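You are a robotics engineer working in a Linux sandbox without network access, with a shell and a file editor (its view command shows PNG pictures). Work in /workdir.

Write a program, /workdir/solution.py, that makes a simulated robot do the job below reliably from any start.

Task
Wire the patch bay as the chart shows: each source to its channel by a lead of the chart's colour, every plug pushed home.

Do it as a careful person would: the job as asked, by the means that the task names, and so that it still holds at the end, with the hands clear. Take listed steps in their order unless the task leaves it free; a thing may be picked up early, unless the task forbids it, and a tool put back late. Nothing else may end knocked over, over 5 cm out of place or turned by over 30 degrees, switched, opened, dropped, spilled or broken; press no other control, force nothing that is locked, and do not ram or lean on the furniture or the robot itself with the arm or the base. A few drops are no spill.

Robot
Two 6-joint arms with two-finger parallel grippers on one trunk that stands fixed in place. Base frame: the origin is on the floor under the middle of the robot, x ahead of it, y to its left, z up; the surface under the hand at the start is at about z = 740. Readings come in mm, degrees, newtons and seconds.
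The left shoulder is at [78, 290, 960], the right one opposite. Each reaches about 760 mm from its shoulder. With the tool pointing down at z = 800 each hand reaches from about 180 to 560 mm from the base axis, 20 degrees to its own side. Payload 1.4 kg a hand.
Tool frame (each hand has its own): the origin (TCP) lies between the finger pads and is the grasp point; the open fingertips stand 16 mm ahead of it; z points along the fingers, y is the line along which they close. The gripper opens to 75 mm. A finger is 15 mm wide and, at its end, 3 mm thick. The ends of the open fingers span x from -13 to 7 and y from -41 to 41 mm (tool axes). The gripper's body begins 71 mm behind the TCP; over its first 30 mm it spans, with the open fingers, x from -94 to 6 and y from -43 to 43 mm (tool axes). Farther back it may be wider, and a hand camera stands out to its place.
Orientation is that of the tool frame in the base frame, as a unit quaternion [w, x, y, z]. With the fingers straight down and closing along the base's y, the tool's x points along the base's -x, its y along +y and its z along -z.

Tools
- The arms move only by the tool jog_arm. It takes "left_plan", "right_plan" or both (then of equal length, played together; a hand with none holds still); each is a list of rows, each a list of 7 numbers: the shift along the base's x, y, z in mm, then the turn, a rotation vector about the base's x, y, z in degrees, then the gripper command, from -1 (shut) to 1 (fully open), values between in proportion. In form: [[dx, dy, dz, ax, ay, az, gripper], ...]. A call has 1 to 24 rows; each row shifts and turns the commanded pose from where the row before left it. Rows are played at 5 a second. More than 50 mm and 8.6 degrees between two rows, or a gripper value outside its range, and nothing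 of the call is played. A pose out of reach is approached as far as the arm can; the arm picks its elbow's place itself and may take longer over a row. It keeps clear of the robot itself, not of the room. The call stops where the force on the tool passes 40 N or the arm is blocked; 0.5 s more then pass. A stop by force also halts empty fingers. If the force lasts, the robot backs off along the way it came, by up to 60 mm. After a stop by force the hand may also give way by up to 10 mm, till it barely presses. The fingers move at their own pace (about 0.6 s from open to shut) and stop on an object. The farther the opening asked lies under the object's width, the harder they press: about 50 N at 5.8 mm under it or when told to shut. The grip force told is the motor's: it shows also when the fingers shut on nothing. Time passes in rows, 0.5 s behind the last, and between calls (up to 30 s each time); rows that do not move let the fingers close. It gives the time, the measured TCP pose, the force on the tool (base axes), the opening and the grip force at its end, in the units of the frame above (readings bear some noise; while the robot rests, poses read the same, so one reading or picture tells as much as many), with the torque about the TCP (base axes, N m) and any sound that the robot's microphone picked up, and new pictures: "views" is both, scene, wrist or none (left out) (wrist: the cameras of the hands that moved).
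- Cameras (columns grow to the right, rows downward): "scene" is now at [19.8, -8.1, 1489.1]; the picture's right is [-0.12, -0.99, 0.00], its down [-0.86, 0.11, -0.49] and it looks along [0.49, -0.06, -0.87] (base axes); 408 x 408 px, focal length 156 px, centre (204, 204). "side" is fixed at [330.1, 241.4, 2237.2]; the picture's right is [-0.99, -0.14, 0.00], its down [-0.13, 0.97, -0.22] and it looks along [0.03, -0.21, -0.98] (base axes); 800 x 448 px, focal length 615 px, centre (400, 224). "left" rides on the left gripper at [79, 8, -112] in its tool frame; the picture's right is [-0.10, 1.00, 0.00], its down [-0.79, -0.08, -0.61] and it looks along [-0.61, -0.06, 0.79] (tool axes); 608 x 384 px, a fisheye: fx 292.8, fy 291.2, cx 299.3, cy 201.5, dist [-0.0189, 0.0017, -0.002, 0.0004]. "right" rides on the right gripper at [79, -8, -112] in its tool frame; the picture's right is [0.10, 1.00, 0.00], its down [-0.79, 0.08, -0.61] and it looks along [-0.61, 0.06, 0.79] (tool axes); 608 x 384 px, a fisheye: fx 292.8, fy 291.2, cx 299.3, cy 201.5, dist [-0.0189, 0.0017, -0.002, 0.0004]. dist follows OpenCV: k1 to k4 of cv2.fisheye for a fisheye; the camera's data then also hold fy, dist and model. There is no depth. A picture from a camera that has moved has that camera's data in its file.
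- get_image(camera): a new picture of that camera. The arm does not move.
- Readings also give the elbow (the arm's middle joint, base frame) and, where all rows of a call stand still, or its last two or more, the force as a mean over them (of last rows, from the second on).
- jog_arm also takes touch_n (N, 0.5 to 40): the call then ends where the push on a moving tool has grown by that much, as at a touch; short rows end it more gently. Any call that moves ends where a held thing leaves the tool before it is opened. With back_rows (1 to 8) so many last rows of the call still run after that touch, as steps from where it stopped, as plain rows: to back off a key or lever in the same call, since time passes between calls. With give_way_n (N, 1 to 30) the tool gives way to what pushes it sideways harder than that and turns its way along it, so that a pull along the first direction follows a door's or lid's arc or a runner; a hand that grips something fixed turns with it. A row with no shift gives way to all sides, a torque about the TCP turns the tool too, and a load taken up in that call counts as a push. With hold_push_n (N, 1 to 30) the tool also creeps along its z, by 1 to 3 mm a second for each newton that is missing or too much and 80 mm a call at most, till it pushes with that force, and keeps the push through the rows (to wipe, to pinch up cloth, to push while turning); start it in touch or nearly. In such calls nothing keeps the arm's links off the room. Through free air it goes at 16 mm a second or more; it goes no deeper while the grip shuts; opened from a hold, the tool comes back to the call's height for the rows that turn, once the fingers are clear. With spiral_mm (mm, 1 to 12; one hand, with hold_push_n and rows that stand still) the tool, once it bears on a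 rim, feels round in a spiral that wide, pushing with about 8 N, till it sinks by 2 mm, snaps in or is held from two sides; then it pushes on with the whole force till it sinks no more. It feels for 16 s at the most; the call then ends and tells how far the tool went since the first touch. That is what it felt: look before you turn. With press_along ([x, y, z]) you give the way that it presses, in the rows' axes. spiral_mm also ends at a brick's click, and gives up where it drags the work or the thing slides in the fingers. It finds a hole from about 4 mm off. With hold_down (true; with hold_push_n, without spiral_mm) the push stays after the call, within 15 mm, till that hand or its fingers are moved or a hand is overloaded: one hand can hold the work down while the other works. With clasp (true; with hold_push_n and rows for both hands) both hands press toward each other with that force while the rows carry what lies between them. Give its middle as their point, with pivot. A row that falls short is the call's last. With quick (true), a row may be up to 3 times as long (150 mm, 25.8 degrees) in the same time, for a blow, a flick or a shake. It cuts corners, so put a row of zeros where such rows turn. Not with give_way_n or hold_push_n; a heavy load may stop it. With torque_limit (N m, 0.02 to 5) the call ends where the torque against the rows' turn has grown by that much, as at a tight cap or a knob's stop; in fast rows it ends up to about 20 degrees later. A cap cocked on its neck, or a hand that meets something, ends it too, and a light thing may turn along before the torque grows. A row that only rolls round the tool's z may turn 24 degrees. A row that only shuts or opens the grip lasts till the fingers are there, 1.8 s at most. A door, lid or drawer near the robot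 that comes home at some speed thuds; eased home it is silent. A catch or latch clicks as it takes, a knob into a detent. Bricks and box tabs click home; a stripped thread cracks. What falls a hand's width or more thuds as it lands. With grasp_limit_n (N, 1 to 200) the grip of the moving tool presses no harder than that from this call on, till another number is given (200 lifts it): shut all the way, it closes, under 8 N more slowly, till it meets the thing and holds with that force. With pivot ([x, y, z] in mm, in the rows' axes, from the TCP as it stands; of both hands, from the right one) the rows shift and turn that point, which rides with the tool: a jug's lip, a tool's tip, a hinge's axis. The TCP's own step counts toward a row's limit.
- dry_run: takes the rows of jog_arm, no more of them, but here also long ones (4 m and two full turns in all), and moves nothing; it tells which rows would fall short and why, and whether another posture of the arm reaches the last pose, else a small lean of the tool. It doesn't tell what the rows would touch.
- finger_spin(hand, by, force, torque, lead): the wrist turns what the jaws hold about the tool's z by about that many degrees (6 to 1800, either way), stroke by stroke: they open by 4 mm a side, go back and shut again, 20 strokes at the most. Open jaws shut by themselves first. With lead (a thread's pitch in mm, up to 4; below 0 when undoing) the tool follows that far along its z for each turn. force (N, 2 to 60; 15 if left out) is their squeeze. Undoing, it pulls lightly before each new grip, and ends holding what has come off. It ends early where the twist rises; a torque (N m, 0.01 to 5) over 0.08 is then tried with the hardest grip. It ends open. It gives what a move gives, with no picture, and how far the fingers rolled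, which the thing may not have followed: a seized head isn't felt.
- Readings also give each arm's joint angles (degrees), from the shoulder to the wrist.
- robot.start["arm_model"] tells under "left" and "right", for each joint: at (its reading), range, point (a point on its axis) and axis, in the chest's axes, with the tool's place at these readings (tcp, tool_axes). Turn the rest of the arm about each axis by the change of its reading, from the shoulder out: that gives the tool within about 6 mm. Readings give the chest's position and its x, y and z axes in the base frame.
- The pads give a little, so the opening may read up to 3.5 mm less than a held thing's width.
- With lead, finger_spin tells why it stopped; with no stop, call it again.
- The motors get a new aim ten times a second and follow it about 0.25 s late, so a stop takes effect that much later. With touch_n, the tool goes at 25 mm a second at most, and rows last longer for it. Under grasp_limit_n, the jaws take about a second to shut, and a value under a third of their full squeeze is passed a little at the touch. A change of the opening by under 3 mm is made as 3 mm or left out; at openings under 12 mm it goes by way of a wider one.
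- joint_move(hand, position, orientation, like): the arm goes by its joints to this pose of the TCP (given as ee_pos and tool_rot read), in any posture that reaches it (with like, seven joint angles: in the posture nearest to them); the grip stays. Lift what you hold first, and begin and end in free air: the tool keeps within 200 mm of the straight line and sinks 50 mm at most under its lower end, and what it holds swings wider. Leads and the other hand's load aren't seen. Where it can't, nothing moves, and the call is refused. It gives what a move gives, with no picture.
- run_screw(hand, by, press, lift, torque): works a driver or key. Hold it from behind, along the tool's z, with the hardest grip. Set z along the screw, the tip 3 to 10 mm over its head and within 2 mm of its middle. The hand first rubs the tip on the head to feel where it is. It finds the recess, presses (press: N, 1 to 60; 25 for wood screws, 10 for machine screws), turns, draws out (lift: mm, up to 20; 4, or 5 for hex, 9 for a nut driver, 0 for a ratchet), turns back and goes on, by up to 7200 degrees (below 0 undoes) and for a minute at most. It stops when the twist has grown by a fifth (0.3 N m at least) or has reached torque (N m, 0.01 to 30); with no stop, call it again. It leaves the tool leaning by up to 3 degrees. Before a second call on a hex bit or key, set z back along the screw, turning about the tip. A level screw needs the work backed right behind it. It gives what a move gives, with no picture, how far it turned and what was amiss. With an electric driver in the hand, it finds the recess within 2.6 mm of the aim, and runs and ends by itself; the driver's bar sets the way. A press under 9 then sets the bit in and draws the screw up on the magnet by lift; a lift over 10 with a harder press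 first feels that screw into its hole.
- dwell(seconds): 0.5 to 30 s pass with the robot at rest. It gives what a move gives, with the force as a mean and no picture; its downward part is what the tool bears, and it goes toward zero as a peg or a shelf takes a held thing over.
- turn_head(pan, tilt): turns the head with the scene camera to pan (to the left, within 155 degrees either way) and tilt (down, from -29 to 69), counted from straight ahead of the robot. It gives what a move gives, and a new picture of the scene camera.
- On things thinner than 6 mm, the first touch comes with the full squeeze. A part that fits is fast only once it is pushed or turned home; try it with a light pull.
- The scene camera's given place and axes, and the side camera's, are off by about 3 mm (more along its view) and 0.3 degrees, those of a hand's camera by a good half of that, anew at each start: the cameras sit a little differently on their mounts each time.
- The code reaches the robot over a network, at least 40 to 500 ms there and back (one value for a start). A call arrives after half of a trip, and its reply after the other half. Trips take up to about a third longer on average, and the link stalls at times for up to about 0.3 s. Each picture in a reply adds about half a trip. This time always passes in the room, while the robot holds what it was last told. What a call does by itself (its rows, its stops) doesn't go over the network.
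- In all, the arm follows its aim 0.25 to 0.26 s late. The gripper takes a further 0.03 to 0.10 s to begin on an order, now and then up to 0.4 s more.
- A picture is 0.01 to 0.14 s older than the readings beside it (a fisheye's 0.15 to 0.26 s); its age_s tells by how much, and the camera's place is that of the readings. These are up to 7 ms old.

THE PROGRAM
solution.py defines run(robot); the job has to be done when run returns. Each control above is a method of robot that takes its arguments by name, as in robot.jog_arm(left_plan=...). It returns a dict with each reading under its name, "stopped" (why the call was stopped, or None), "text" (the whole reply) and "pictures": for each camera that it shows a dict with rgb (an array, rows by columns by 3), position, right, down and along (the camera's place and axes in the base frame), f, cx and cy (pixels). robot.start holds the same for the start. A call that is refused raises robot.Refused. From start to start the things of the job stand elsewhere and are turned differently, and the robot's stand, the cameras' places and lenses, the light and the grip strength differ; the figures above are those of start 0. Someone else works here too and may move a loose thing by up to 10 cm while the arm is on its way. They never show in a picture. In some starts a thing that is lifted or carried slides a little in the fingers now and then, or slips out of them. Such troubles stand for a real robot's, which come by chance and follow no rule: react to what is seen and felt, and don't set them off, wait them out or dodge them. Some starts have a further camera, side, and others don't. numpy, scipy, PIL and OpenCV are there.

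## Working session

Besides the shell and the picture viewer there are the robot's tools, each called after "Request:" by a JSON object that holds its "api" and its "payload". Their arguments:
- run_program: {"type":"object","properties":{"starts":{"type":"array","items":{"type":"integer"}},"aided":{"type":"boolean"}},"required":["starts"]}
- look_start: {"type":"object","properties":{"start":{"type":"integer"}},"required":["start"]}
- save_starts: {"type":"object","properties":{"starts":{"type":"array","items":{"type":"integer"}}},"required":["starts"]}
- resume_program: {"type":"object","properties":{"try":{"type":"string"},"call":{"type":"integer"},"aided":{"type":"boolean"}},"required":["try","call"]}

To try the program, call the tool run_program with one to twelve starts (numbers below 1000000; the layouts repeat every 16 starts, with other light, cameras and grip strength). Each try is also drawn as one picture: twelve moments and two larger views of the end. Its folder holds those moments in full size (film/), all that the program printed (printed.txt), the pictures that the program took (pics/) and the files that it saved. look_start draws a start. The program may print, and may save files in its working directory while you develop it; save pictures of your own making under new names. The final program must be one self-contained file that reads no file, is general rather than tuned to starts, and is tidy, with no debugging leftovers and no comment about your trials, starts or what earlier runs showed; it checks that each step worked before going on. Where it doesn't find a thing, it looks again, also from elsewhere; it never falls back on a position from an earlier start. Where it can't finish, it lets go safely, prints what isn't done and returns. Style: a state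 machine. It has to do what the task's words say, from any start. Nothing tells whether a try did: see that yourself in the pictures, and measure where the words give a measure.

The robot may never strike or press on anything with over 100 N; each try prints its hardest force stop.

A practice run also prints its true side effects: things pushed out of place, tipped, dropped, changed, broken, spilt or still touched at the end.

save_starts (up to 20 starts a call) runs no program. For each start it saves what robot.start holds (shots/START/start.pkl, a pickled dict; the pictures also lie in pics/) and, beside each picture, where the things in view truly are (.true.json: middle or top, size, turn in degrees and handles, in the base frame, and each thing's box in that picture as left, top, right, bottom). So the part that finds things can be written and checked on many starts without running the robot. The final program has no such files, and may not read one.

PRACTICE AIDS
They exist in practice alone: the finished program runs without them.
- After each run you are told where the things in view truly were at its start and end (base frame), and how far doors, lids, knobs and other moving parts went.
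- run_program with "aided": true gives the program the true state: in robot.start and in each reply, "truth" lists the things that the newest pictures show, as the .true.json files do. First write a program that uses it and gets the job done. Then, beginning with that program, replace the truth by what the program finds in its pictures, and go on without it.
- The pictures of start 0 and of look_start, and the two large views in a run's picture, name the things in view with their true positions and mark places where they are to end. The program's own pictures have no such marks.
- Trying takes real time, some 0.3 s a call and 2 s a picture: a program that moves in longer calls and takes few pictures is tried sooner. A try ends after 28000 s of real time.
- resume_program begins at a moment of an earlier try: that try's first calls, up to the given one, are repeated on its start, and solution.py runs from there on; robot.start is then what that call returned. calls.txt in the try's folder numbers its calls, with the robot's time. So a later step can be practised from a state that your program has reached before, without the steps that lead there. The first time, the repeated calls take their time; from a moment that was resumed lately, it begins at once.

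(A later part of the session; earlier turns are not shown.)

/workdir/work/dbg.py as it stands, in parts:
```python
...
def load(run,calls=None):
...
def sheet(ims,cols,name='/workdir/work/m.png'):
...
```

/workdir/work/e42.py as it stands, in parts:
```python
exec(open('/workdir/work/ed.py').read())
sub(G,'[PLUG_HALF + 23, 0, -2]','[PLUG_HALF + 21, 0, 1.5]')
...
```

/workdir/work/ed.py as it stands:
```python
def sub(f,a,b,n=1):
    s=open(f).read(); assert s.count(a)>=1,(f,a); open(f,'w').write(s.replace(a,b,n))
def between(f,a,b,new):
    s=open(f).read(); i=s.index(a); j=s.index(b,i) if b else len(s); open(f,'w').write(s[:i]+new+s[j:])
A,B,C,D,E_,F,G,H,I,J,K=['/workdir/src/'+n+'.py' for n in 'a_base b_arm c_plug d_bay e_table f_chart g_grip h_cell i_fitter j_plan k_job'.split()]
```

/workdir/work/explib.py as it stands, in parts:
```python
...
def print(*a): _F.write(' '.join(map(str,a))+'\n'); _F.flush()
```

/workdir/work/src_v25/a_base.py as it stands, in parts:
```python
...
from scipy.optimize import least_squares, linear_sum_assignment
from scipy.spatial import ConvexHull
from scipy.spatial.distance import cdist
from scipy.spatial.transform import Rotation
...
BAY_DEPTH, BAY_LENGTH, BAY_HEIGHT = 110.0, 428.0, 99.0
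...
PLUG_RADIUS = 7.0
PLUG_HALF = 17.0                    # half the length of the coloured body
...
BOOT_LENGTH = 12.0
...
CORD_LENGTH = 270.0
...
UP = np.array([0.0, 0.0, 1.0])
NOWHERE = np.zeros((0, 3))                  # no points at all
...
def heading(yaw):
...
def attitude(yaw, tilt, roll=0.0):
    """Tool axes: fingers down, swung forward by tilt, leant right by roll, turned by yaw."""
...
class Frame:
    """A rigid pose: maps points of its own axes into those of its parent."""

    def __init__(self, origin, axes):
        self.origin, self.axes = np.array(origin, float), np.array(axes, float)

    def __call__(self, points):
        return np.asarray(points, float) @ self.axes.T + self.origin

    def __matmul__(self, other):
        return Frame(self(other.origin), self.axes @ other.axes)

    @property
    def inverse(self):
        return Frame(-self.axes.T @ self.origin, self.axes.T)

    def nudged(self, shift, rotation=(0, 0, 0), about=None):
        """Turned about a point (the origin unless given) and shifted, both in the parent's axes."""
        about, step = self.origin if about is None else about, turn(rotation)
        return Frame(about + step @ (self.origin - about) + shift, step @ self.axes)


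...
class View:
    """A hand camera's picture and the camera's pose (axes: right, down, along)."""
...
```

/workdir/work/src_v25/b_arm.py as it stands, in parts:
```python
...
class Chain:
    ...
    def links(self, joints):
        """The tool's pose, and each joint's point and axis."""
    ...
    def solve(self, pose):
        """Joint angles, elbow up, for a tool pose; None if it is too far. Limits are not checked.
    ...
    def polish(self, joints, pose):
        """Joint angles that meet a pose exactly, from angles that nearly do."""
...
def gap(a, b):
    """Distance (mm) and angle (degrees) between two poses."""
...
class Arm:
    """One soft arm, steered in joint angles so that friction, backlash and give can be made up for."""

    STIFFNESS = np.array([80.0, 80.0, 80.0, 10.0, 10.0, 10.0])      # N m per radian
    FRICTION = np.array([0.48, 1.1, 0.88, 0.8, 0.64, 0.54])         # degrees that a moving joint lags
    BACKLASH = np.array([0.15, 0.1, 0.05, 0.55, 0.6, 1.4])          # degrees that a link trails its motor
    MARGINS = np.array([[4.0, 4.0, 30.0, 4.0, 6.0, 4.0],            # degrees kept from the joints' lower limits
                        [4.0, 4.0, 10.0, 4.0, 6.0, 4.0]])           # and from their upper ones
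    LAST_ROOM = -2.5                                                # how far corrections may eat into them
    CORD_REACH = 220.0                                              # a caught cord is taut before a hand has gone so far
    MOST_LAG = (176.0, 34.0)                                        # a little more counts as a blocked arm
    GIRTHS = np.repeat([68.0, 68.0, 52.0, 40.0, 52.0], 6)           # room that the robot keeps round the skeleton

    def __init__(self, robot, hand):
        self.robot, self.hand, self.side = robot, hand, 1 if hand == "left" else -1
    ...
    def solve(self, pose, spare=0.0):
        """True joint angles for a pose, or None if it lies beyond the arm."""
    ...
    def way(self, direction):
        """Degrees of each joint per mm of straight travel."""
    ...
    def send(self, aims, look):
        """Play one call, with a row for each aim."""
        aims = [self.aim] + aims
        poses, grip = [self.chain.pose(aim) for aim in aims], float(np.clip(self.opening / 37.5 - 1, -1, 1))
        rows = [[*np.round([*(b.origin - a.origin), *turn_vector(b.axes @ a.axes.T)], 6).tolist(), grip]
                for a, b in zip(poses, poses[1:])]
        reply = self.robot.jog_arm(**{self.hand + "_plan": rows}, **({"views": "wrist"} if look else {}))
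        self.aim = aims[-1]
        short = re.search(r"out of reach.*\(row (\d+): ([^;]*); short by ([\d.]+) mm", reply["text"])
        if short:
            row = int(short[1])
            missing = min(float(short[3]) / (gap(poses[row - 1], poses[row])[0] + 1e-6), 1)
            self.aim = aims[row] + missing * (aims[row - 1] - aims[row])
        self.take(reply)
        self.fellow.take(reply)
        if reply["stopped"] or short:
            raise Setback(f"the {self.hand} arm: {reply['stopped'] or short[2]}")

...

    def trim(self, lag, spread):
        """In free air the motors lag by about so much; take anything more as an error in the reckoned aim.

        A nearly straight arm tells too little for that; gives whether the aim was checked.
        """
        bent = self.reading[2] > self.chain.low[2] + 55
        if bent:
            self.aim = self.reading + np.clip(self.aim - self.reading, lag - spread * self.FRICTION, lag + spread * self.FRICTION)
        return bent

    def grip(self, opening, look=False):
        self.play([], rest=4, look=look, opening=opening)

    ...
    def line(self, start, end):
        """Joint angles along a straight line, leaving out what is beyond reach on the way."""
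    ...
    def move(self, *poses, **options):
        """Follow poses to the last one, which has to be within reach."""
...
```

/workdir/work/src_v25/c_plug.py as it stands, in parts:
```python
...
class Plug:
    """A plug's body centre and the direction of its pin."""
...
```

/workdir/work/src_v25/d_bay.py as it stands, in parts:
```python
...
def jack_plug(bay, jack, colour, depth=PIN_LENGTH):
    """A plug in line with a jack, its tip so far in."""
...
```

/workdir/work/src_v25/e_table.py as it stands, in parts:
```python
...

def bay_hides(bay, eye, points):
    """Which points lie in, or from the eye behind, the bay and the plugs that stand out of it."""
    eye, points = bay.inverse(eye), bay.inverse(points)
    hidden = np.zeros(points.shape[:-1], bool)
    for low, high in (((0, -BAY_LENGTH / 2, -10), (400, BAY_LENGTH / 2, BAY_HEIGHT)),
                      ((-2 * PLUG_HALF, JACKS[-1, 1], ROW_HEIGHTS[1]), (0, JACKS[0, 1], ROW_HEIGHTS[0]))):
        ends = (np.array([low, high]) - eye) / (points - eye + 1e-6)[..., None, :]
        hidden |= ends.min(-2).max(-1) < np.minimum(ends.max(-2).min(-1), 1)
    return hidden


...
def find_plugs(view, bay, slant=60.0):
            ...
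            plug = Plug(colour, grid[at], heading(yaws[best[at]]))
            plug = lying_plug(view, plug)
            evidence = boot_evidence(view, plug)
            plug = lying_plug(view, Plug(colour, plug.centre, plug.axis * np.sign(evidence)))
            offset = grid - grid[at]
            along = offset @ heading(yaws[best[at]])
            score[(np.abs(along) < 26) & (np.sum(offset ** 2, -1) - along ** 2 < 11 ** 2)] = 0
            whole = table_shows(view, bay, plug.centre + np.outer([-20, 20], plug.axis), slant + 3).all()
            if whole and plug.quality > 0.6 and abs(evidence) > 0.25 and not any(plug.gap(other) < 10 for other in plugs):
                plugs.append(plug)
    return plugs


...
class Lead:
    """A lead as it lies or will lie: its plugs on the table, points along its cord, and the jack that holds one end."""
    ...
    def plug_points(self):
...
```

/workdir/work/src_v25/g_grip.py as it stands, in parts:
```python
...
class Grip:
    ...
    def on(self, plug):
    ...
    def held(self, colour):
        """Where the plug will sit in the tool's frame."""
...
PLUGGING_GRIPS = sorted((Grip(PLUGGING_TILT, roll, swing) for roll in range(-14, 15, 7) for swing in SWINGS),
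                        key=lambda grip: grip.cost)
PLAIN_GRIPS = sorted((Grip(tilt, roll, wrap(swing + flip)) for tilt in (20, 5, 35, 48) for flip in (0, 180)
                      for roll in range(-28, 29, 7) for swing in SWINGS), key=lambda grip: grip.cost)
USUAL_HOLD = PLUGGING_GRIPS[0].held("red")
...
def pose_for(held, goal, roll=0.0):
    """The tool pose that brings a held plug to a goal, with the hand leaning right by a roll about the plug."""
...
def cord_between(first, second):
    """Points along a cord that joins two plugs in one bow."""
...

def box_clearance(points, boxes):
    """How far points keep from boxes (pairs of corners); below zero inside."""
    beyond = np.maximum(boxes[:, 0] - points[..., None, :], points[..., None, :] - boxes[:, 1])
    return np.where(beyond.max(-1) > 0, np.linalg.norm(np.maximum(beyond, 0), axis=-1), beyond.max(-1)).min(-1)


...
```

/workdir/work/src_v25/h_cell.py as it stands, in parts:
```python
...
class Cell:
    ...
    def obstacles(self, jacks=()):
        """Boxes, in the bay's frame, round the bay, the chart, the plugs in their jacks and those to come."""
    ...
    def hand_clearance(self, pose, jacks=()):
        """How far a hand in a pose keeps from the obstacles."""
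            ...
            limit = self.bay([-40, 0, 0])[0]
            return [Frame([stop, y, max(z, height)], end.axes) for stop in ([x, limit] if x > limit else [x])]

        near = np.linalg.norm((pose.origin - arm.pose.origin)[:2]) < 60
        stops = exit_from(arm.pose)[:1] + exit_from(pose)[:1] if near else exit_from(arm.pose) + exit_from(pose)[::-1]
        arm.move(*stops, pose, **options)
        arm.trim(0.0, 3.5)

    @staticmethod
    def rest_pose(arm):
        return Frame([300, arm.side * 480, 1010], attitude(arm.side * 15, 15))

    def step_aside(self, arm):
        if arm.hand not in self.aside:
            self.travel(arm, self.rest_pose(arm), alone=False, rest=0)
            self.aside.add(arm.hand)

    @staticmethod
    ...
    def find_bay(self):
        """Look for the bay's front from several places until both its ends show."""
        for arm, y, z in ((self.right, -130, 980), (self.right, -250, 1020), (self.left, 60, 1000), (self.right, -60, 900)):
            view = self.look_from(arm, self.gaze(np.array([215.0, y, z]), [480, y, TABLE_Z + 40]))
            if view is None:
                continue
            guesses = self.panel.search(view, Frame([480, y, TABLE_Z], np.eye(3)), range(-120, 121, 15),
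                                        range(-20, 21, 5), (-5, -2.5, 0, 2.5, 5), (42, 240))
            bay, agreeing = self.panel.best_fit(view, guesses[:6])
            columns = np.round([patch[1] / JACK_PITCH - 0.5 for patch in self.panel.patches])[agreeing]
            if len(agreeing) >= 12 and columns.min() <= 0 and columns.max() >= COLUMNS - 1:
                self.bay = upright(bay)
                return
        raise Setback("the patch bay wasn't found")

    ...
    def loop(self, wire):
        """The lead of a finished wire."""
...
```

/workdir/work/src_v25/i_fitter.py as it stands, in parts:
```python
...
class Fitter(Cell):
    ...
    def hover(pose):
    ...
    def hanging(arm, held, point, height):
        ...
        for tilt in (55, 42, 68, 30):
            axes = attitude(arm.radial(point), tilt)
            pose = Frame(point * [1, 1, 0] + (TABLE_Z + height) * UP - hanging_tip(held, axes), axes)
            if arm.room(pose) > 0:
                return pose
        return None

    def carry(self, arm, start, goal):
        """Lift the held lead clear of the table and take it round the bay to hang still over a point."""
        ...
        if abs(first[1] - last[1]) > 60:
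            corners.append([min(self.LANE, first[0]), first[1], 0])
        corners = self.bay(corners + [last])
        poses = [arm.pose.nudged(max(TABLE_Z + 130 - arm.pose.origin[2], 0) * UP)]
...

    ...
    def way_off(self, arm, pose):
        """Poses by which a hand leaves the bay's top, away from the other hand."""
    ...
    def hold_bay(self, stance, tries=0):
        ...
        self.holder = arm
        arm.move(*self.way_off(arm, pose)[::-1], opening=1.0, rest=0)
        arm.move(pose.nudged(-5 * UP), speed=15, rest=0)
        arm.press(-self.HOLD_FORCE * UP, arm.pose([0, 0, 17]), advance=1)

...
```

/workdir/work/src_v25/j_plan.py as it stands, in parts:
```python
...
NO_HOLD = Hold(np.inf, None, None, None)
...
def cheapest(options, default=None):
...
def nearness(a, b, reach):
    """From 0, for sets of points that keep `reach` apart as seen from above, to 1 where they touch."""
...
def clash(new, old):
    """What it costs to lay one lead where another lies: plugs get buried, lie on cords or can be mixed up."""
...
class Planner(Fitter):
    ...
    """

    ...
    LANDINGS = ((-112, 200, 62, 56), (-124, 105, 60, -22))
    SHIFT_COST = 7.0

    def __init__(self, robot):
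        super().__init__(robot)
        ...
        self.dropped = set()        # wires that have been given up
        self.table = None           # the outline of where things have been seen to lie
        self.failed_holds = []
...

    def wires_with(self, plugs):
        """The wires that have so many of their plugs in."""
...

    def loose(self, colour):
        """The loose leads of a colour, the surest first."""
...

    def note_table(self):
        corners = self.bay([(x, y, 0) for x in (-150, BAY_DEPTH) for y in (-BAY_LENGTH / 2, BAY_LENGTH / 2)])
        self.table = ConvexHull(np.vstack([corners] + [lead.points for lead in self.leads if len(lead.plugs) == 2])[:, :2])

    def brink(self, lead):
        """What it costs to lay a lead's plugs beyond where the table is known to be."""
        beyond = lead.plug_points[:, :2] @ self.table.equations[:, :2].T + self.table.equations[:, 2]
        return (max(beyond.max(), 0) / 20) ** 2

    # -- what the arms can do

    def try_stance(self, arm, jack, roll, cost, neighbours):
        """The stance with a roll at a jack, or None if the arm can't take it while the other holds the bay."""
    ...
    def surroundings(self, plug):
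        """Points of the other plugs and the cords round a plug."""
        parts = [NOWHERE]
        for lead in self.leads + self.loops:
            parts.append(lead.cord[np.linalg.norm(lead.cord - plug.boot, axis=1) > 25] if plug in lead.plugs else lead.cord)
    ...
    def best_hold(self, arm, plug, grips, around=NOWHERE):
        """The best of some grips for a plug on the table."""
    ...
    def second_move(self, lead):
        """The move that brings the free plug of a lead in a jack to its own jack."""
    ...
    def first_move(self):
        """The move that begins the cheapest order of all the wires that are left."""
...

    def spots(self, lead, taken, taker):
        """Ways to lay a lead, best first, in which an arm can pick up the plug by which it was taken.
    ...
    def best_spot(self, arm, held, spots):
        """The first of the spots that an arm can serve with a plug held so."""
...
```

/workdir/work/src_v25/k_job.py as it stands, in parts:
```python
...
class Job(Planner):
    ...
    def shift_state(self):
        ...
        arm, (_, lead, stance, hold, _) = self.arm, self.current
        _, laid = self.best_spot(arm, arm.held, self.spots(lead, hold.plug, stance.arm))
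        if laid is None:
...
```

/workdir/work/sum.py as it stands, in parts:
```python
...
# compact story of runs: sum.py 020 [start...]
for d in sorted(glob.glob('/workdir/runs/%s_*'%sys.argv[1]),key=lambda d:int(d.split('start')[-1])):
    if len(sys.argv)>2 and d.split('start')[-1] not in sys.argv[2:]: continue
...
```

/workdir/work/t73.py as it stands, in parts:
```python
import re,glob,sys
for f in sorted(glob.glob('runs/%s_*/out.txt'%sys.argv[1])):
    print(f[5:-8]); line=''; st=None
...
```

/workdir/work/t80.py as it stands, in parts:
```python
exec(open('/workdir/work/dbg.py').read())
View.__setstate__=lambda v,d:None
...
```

```bash
cd /workdir && cat > work/e80.py <<'EOF'
exec(open('/workdir/work/ed.py').read())
between(J,'    def spots(self','','''    def places(self, lead, taken, taker):
        """Places for the plug by which a lead is taken, best first, at which an arm can then pick it up well."""
        others, places = self.others(lead), []
        points = [(x, y) for x in (-135, -115, -95) for y in range(-420, 421, 30)]
        points += [(x, side * y) for x in range(-60, 141, 40) for y in range(270, 421, 30) for side in (1, -1)]
        for (x, y), yaw in itertools.product(points, range(-120, 121, 20)):
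            plug = Plug(lead.colour, self.bay([x, y, PLUG_RADIUS]), self.bay.axes @ heading(yaw))
            pose = PLUGGING_GRIPS[0].on(plug)
            room = min(taker.room(pose), taker.room(self.hover(pose)))
            if room > 3 and self.hand_clearance(pose) > 12:
                cost = sum(clash(Lead(lead.colour, [plug]), other) for other in others)
                places.append((cost + 2 * max(1 - room / 15, 0) + plug.gap(taken) / 400, plug))
        return sorted(places, key=lambda place: place[0])

    def layouts(self, lead, taken, plug):
        """The ways in which a lead can lie when the plug by which it is taken has come to a place, and what they cost.

        Its other end stays where it is if the cord allows that; a loose lead can also be laid down anew.
        """
        ends = [jack_plug(self.bay, lead.jack, lead.colour)] if lead.jack is not None else lead.plugs
        for end in ends:
            if (end is not taken and np.linalg.norm(plug.boot - 60 * plug.axis - end.boot + 60 * end.axis) < 140
                    and not nearness(*(Lead(lead.colour, [each]).points for each in (plug, end)), 28)):
                yield 0.0, Lead(lead.colour, [plug], cord_between(plug, end), lead.jack)
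        for bend in range(-180, 181, 45) if lead.jack is None else ():
            cord, last = bow_behind(plug, bend)
            swept = np.vstack([cord, np.linspace(plug.boot, last.tip, 12)])
            if box_clearance(self.bay.inverse(swept), self.obstacles()).min() > 30:
                yield self.LAYING_COST + abs(bend) / 500, Lead(lead.colour, [plug, last], cord)

    def best_layout(self, arm, held, lead, taken, places):
        """The best layout that an arm can give a lead with a plug held so, and what it costs."""
        others, best = self.others(lead), (np.inf, None)
        for cost, plug in itertools.takewhile(lambda place: place[0] < best[0], places):
            pose = pose_for(held, plug)
            if min(arm.room(pose), arm.room(pose.nudged(45 * UP))) < 3 or self.hand_clearance(pose) < 12:
                continue
            for total, laid in self.layouts(lead, taken, plug):
                total = cost + total * (1 if held.axis @ USUAL_HOLD.axis > 0 else 2) + self.brink(laid)
                if total < best[0] and all(self.hanging(arm, held, last.tip, 35) for last in laid.plugs[1:]):
                    best = cheapest([best, (total + 0.4 * sum(clash(other, laid) for other in others), laid)])
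        return best

    def hold_for_shift(self, move):
        """The best way to take a lead so that it can be laid down again within better reach."""
        holds = []
        for plug in move.lead.plugs:
            places = self.places(move.lead, plug, move.stance.arm)
            for arm, flipped in itertools.product(self.arms, (False, True)):
                grips = [grip for grip in PLAIN_GRIPS if (abs(grip.swing) > 90) == flipped]
                hold = self.best_hold(arm, plug, grips, self.surroundings(plug))
                if hold.grip:
                    cost, _ = self.best_layout(arm, hold.grip.held(plug.colour), move.lead, plug, places)
                    holds.append(hold._replace(cost=hold.cost + cost))
        return cheapest(holds, NO_HOLD)
''')
sub(J,'    SHIFT_COST = 7.0\n','    SHIFT_COST = 7.0\n    LAYING_COST = 2.0\n')
between(J,'    def brink(self','    # -- what the arms can do','''    def brink(self, lead):
        """What it costs to lay a lead beyond where the table is known to be; a loose one's cord counts as well."""
        plugs, cord = ((points[:, :2] @ self.table.equations[:, :2].T + self.table.equations[:, 2]).max(initial=0)
                       for points in (lead.plug_points, lead.cord if lead.jack is None else NOWHERE))
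        return (max(plugs, cord - 25) / 20) ** 2

''')
sub(J,'''    def loose(self, colour):''','''    def others(self, lead):
        return [other for other in self.leads + self.loops if other is not lead]

    def loose(self, colour):''')
sub(G,'def box_clearance(','''def bow_behind(plug, bend):
    """The cord and the other plug of a lead that lies behind a plug, a little slack, in an even bow of so many degrees."""
    steps = np.array([heading(plug.yaw + 180 + share * bend) for share in np.linspace(0, 1, 25)])
    cord = plug.boot + np.cumsum(steps, 0) * (CORD_LENGTH - 20) / len(steps)
    return cord, Plug(plug.colour, cord[-1] + (BOOT_LENGTH + PLUG_HALF) * steps[-1], steps[-1])


def box_clearance(''')
sub(K,'self.best_spot(arm, arm.held, self.spots(lead, hold.plug, stance.arm))','self.best_layout(arm, arm.held, lead, hold.plug, self.places(lead, hold.plug, stance.arm))')
sub(I,'''    @staticmethod
    def hanging(arm, held, point, height):''','''    def hanging(self, arm, held, point, height):''')
sub(I,'''            if arm.room(pose) > 0:
                return pose
        return None

    def carry''','''            if arm.room(pose) > 0 and self.hand_clearance(pose) > 20:
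                return pose
        return None

    def carry''')
sub(I,'''            corners.append([min(self.LANE, first[0]), first[1], 0])
''','''            corners += [[min(self.LANE, first[0]), first[1], 0]] + [[self.LANE, last[1], 0]] * int(last[0] > -40)
''')
# arm
between(B,'    def trim(self','    def grip(self','''    def trim(self, lag, spread):
        """In free air the motors lag by about so much; take anything more as an error in the reckoned aim.

        A nearly straight arm tells only of a gross error along its length; gives whether the whole aim was checked.
        """
        bent = self.reading[2] > self.chain.low[2] + 55
        error, allowed = self.aim - self.reading - lag, self.FRICTION * (spread if bent else 3.5)
        error -= np.clip(error, -allowed, allowed)
        self.aim = self.aim - (error if bent else error[2] * self.FOLDING)
        return bent

''')
sub(B,'''    MARGINS =''','''    FOLDING = np.array([0.0, -0.5, 1.0, -0.5, 0.0, 0.0])            # how the joints turn as the arm draws straight back
    MARGINS =''')
sub(B,'''        if reply["stopped"] or short:
''','''        if short and not reply["stopped"] and not np.any(np.array(rows)[:, :6]):        # it has only given up a strain
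            self.aim = self.chain.polish(self.aim, Frame(poses[-1].origin, self.chain.pose(self.reading).axes))
        elif reply["stopped"] or short:
''')
sub(I,'''        arm.move(*self.way_off(arm, pose)[::-1], opening=1.0, rest=0)
''','''        arm.move(*self.way_off(arm, pose)[::-1], opening=1.0)
        arm.trim(0.0, 3.5)
''')
EOF
python3 work/e80.py && cat > work/t81.py <<'EOF'
exec(open('/workdir/work/dbg.py').read())
import re
View.__setstate__=lambda v,d:None
ims=[]
def plot(s,lead,hold,laid,label):
    im=np.full((300,520,3),255,np.uint8)
    def px(p):
        q=s.bay.inverse(p); return np.round(np.stack([260-q[...,1]*0.48,170-q[...,0]*0.48],-1)).astype(np.int32)
    col={'red':(220,0,0),'blue':(0,0,220),'yellow':(200,160,0)}
    cv2.polylines(im,[px(s.bay([(0,-214,0),(110,-214,0),(110,214,0),(0,214,0)]))],True,(0,0,0))
    cv2.polylines(im,[px(np.c_[s.table.points[s.table.vertices],np.zeros(len(s.table.vertices))])],True,(190,190,190))
    for l,c in [(l,col[l.colour]) for l in s.leads+s.loops]+([(laid,(0,170,0))] if laid else []):
        if len(l.cord): cv2.polylines(im,[px(l.cord)],False,c)
        for p in l.plugs: cv2.line(im,tuple(px(p.boot).tolist()),tuple(px(p.centre+17*p.axis).tolist()),c,4)
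    if hold.plug: cv2.circle(im,tuple(px(hold.plug.centre).tolist()),9,(255,0,255))
    if laid: cv2.circle(im,tuple(px(laid.plugs[0].centre).tolist()),9,(0,170,0))
    cv2.putText(im,label,(3,14),0,0.45,(0,0,0)); cv2.rectangle(im,(0,0),(519,299),(128,128,128)); return im
for d in sorted(glob.glob('/workdir/runs/%s_*'%sys.argv[1])):
    calls=[int(m) for m in re.findall(r'\[(\d+) \d+s\] MOVE .*SHIFT',open(d+'/out.txt').read())]
    if not calls: continue
    blobs={r['call']:r['blob'] for r in load(d) if r['kind']=='state'}
    for c in calls:
        s=pickle.loads(zlib.decompress(blobs[c])); j=s.lone_jack
        h=[l for l in s.leads if l.jack==j is not None]
        m=s.second_move(h[0]) if h else s.first_move()
        t=time.time(); hold=s.hold_for_shift(m); t=time.time()-t
        laid=None
        if hold.grip: _,laid=s.best_layout(hold.arm,hold.grip.held(m.lead.colour),m.lead,hold.plug,s.places(m.lead,hold.plug,m.stance.arm))
        g=hold.grip
        ims.append(plot(s,m.lead,hold,laid,'%s:%d %s>%s %s c%.1f %.0fs'%(d[-3:],c,hold.arm and hold.arm.hand,m.stance.arm.hand,g and (g.tilt,g.roll,int(g.swing)),hold.cost,t)))
a=s.left; q=a.chain.solve(Frame([520,0,880],attitude(-90,40))); a.reading=a.aim=q; w=a.way(a.chain.links(q)[1][3]-a.chain.points[1]); print(q,w/w[2])
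print(len(ims)); sheet(ims[:18],3)
EOF
timeout 560 python3 work/t81.py 025
```

```text
[ 26.25  54.49  51.17  53.98  54.8  -57.22] [ 0.   -0.49  1.   -0.51  0.    0.  ]
24
```

View /workdir/work/m.png

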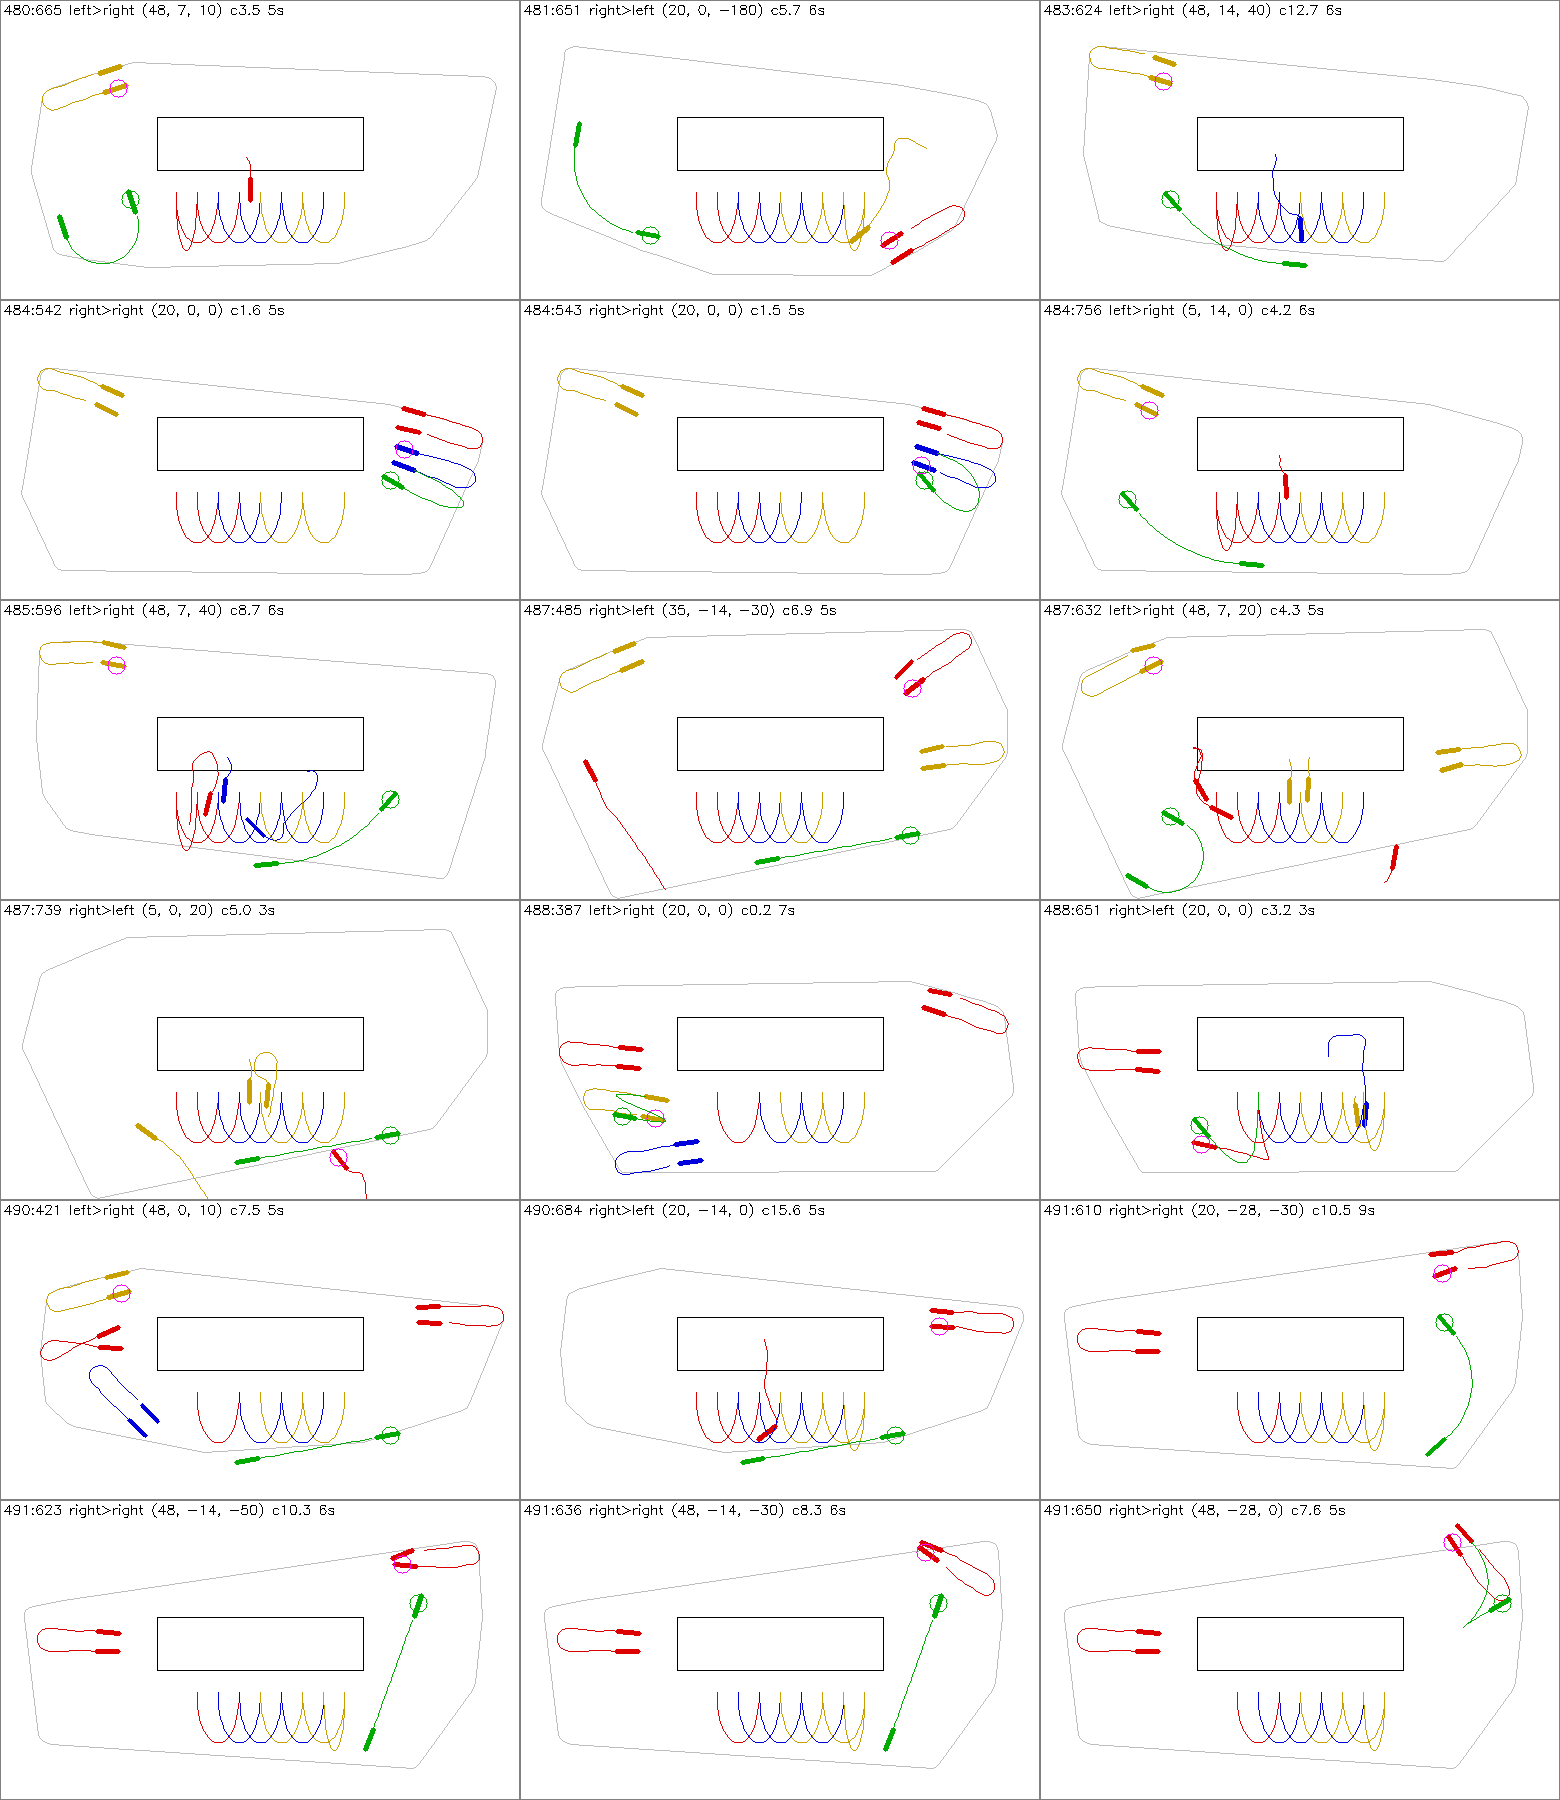

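```bash
cd /workdir && ls shots | tr '\n' ' '; cat > work/t82.py <<'EOF'
import pickle,glob,numpy as np,cv2,json
ims=[]
for n in range(16):
    s=pickle.load(open(f'/workdir/shots/{n}/start.pkl','rb')); p=s['pictures']['scene']
    X,Y=np.meshgrid(np.arange(900,50,-4.),np.arange(800,-800,-4.),indexing='ij')
    P=np.stack([X,Y,0*X+740],-1)-p['position']
    z=P@p['along']; u=p['cx']+p['f']*(P@p['right'])/z; v=p['cy']+p['f']*(P@p['down'])/z
    im=cv2.remap(np.asarray(p['rgb']),u.astype('f'),v.astype('f'),cv2.INTER_CUBIC)
    for x in (200,250,300): 
        r=int((900-x)/4); im[r,::6]=(0,255,0)
    cv2.putText(im,str(n),(3,16),0,0.6,(0,255,255),2); ims.append(im)
cv2.imwrite('/workdir/work/m.png',np.vstack([np.hstack(ims[i:i+4]) for i in range(0,16,4)])[...,::-1])
EOF
python3 work/t82.py; grep -h CHART runs/025_*/out.txt | sed -E 's/.*\)\] //'
```

```text
0 1 10 11 12 13 14 15 2 3 4 5 6 7 8 9 [471.5 -86.4 740. ] -3.0210342848073237
[457.1 -96.5 740. ] -1.8152312965903505
[485.8 -38.2 740. ] 0.06531104522296077
[ 486.2 -137.4  740. ] -0.11149266223091771
[466.5   7.9 740. ] 4.197863994170635
[463.3 -25.3 740. ] -3.66526420470884
[456.3 -73.6 740. ] 1.7893384981719542
[509.8  -4.2 740. ] 3.889247626943086
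[ 448.  -187.1  740. ] -6.466007996195588
[450.9 -23.7 740. ] -6.881958253107934
[ 487.4 -135.7  740. ] 0.55811933667394
[486.8 -56.5 740. ] -2.713810219553418
```

View /workdir/work/m.png

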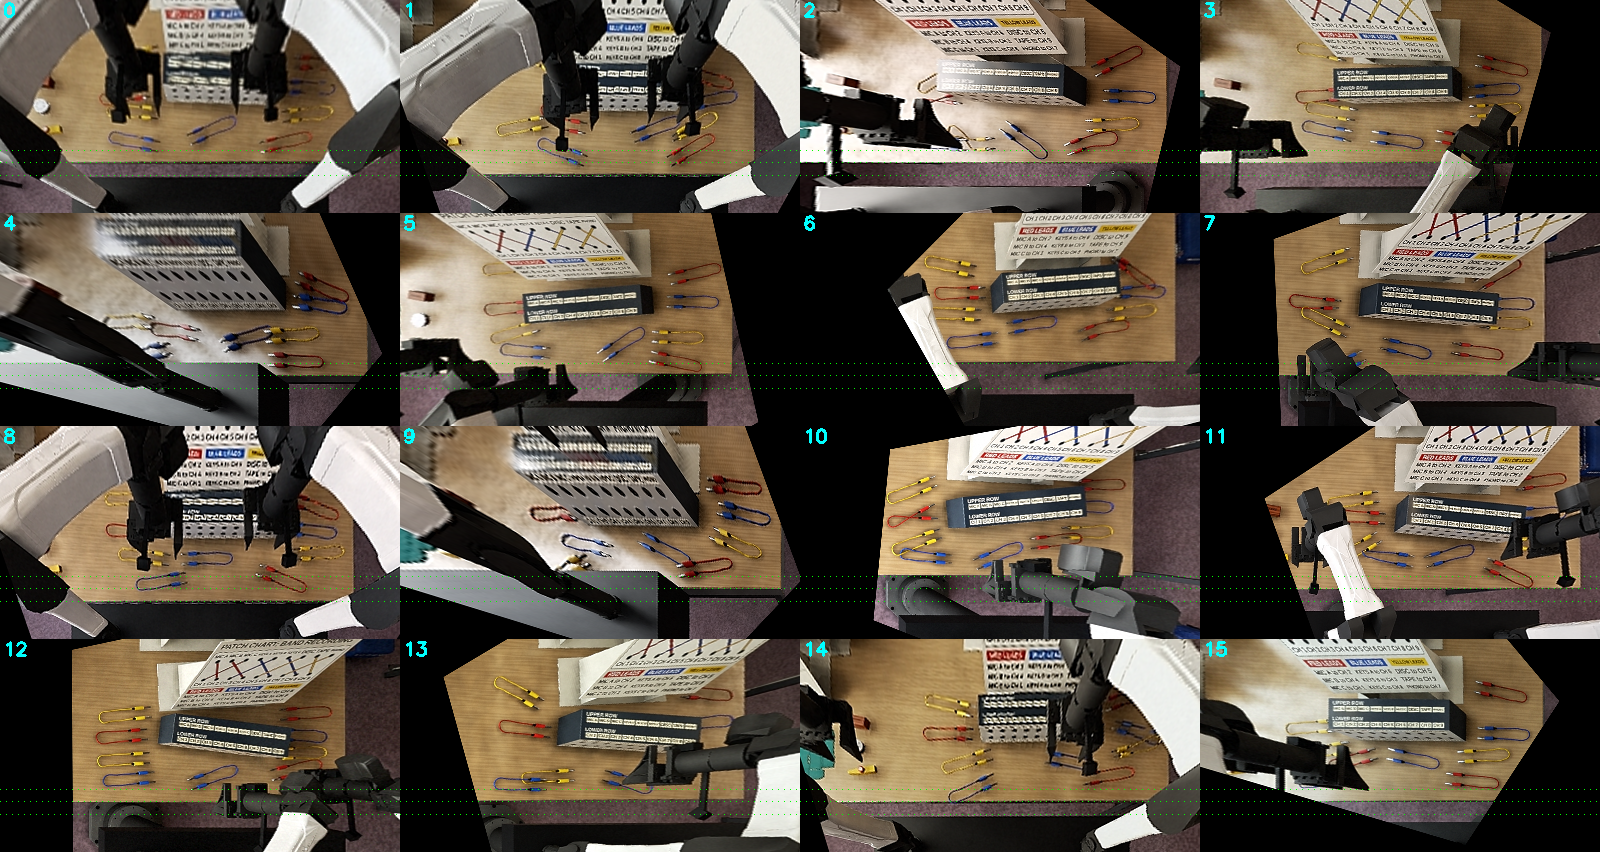

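```bash
cd /workdir && cat > work/e81.py <<'EOF'
exec(open('/workdir/work/ed.py').read())
between(J,'    def note_table(self','    # -- what the arms can do','''    def note_table(self):
        """The table stands square to the robot, and reaches at least as far as the leads on it."""
        corners = self.bay([(x, y, 0) for x in (-150, BAY_DEPTH) for y in (-BAY_LENGTH / 2, BAY_LENGTH / 2)])
        seen = np.vstack([corners] + [lead.points for lead in self.leads if len(lead.plugs) == 2])
        self.table = np.array([np.minimum(seen.min(0) + 25, corners.min(0)), np.maximum(seen.max(0) - 25, corners.max(0))])[:, :2]

    def brink(self, lead):
        """What it costs to lay a lead beyond where the table is known to be; a loose one's cord counts as well."""
        points = (lead.points if lead.jack is None else lead.plug_points)[:, :2]
        return (np.abs(points - np.clip(points, *self.table)).max() / 16) ** 2

''')
sub(J,"# the outline of where things have been seen to lie","# the corners of the part of the table where things can safely lie")
sub(A,'from scipy.spatial import ConvexHull\n','')
sub(E_,'''            if whole and plug.quality > 0.6 and abs(evidence) > 0.25 and not any(plug.gap(other) < 10 for other in plugs):
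                plugs.append(plug)
    return plugs
''','''            if whole and plug.quality > 0.6 and abs(evidence) > 0.25 and not any(plug.gap(other) < 10 for other in plugs):
                plugs.append(plug)
    return [plug for plug in plugs if not in_bay(bay, plug.boot - 45 * plug.axis)]      # those are in jacks, seen end for end
''')
sub(E_,'def bay_hides(','''def in_bay(bay, point):
    x, y, _ = bay.inverse(point)
    return x > 0 and abs(y) < BAY_LENGTH / 2


def bay_hides(''')
EOF
python3 work/e81.py && python3 - <<'EOF'
exec(open('/workdir/work/ed.py').read())
T='/workdir/work/t81.py'
sub(T,"np.c_[s.table.points[s.table.vertices],np.zeros(len(s.table.vertices))]","np.array([(s.table[i,0],s.table[j,1],0) for i,j in ((0,0),(0,1),(1,1),(1,0))])")
sub(T,"j=s.lone_jack","j=s.lone_jack; P=s.table.points; s.table=np.array([np.minimum(P.min(0)+25,P[:4].min(0)),np.maximum(P.max(0)-25,P[:4].max(0))])")
sub(T,"sheet(ims[:18],3)","sheet([ims[i] for i in (0,1,2,5,6,7,8,12,13,14,15,17,18,19,20,21,22,23)],3)")
EOF
timeout 560 python3 work/t81.py 025
```

```text
[ 26.25  54.49  51.17  53.98  54.8  -57.22] [ 0.   -0.49  1.   -0.51  0.    0.  ]
24
```

View /workdir/work/m.png

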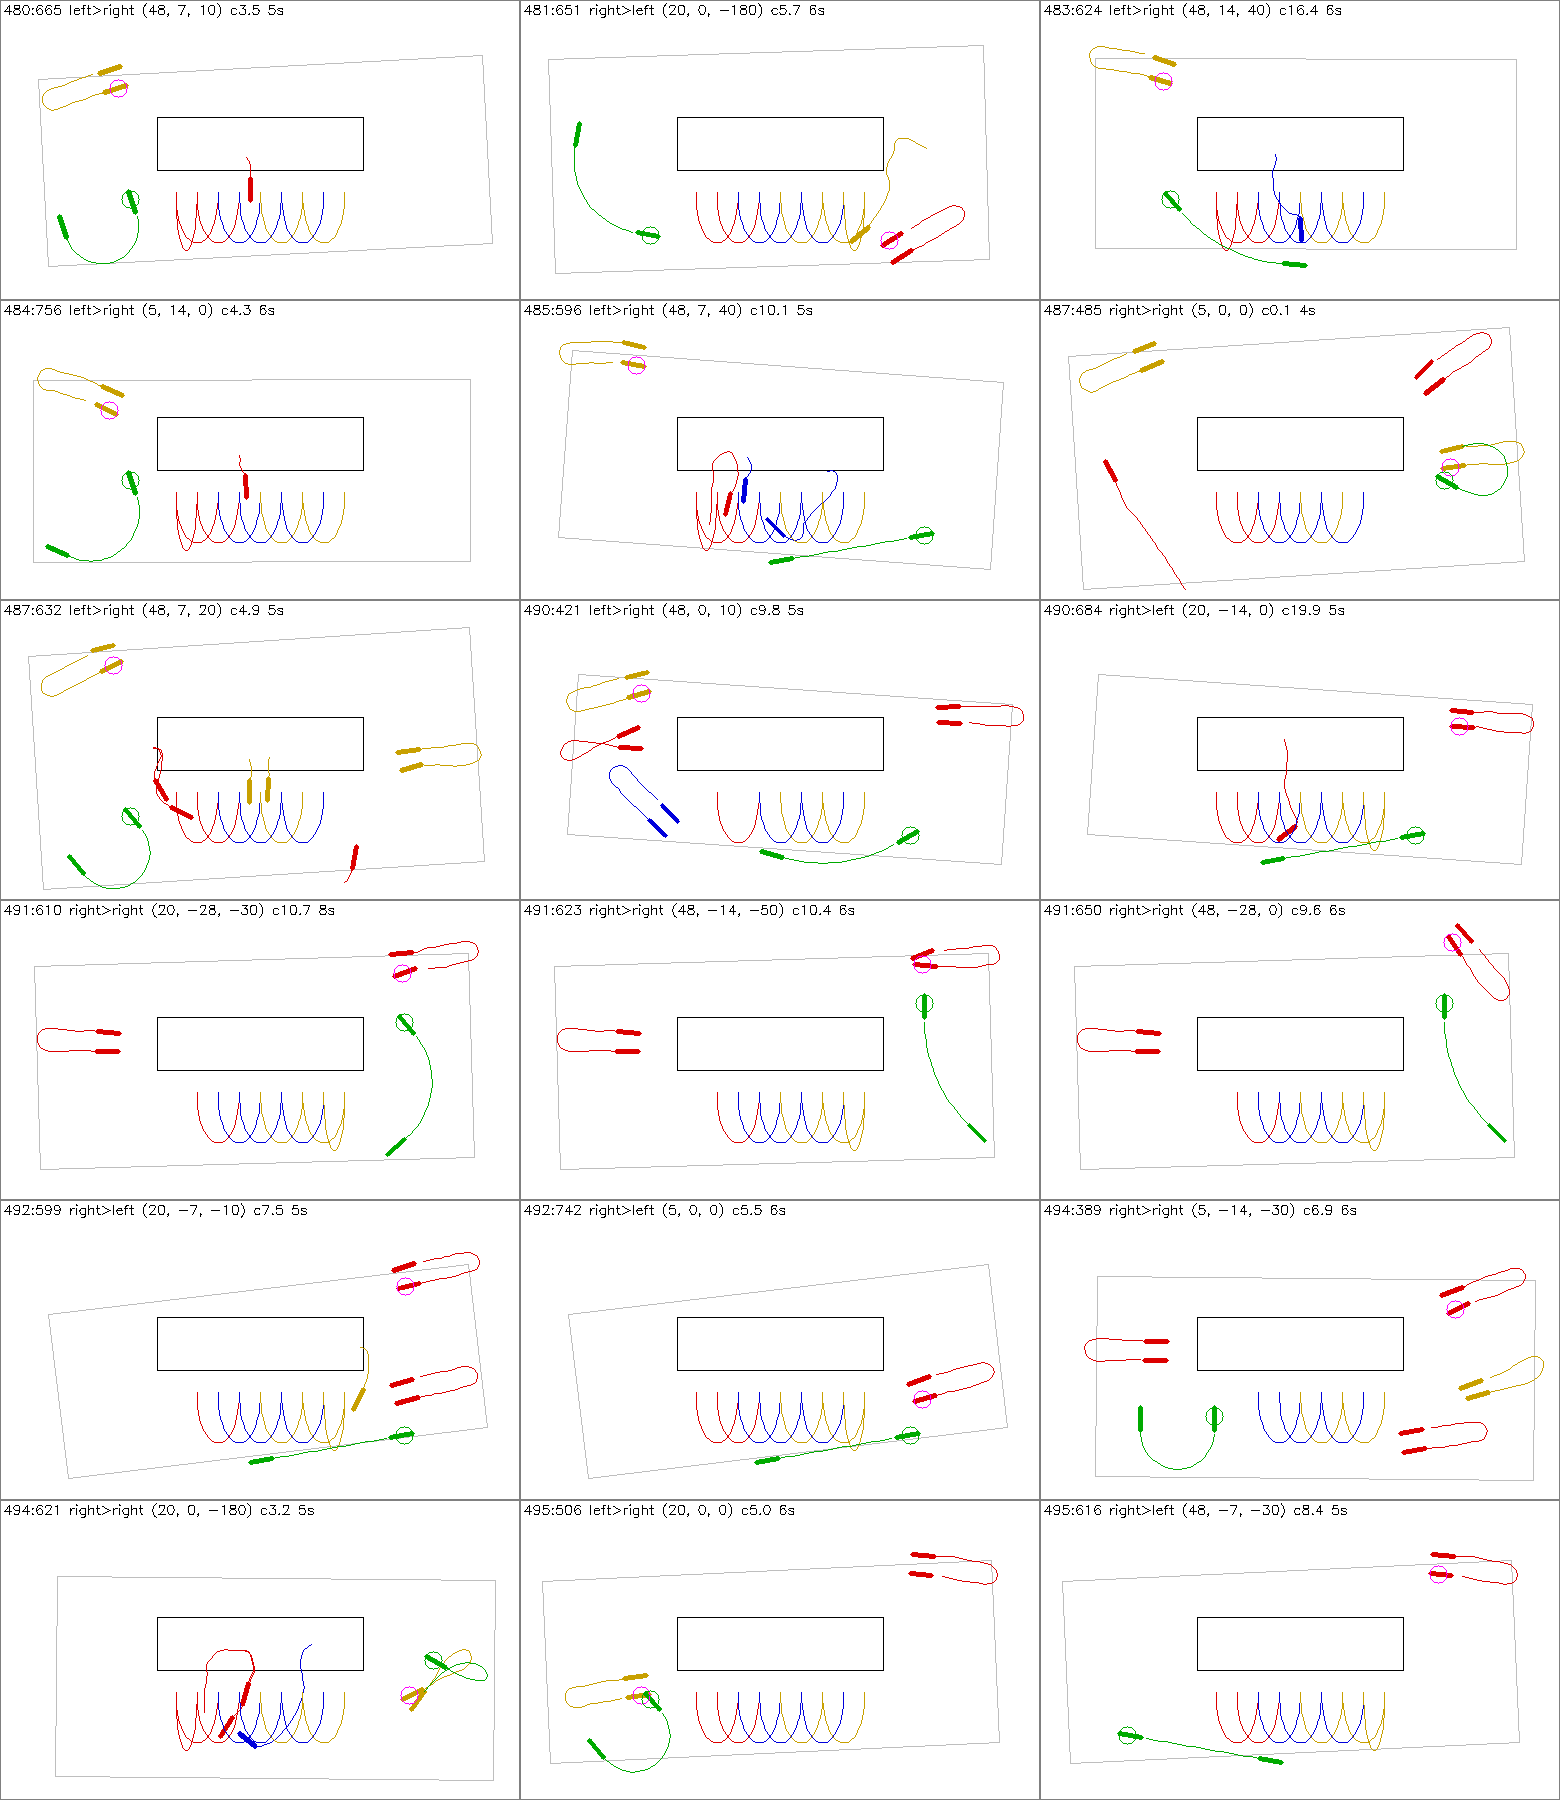

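```bash
cd /workdir && cat > work/e82.py <<'EOF'
exec(open('/workdir/work/ed.py').read())
between(J,'    def brink(self','    # -- what the arms can do','''    def brink(self, lead):
        """What it costs to lay a lead beyond where the table is known to be; nothing holds a loose one from falling."""
        points, scale = (lead.points[:, :2], 8) if lead.jack is None else (lead.plug_points[:, :2], 16)
        return (np.abs(points - np.clip(points, *self.table)).max() / scale) ** 2

''')
between(J,'''    @property
    def loops(self''','    def loose(self','''    def others(self, lead=None):
        """The leads that lie about besides one; the finished wires count as one lead."""
        loops = np.vstack([NOWHERE] + [self.loop(wire).cord for wire in self.wires_with(2)])
        return [other for other in self.leads if other is not lead] + [Lead(None, [], loops)]

''')
sub(J,'for lead in self.leads + self.loops:','for lead in self.others():')
sub(J,'range(-120, 121, 20)','range(-120, 121, 15)')
sub(J,'range(-180, 181, 45)','range(-180, 181, 30)')
sub(J,'self.obstacles()).min() > 30','self.obstacles()).min() > 25')
sub(J,'0.4 * sum(clash(other','0.3 * sum(clash(other')
EOF
python3 work/e82.py; grep -n "loops" src/*.py | cut -c1-120; timeout 560 python3 work/t81.py 025
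```

```text
src/j_plan.py:65:        loops = np.vstack([NOWHERE] + [self.loop(wire).cord for wire in self.wires_with(2)])
src/j_plan.py:66:        return [other for other in self.leads if other is not lead] + [Lead(None, [], loops)]
src/j_plan.py:177:        holds, loops = {lead: self.holds(lead) for lead in stock}, {wire: self.loop(wire) for wire in 
src/j_plan.py:190:            clashes = {lead: max(clash(half, lead), clash(loops[wire], lead)) for lead in stock}
src/j_plan.py:191:            clashes.update({other: clash(half, loops[other]) for other in self.chart})Traceback (most recent call last):
  File "/workdir/work/t81.py", line 30, in <module>
    ims.append(plot(s,m.lead,hold,laid,'%s:%d %s>%s %s c%.1f %.0fs'%(d[-3:],c,hold.arm and hold.arm.hand,m.stance.arm.hand,g and (g.tilt,g.roll,int(g.swing)),hold.cost,t)))
               ~~~~^^^^^^^^^^^^^^^^^^^^^^^^^^^^^^^^^^^^^^^^^^^^^^^^^^^^^^^^^^^^^^^^^^^^^^^^^^^^^^^^^^^^^^^^^^^^^^^^^^^^^^^^^^^^^^^^^^^^^^^^^^^^^^^^^^^^^^^^^^^^^^^^^^^^^^^^
  File "/workdir/work/t81.py", line 12, in plot
    for l,c in [(l,col[l.colour]) for l in s.leads+s.loops]+([(laid,(0,170,0))] if laid else []):
                                                   ^^^^^^^
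AttributeError: 'Job' object has no attribute 'loops'. Did you mean: 'loop'?
```

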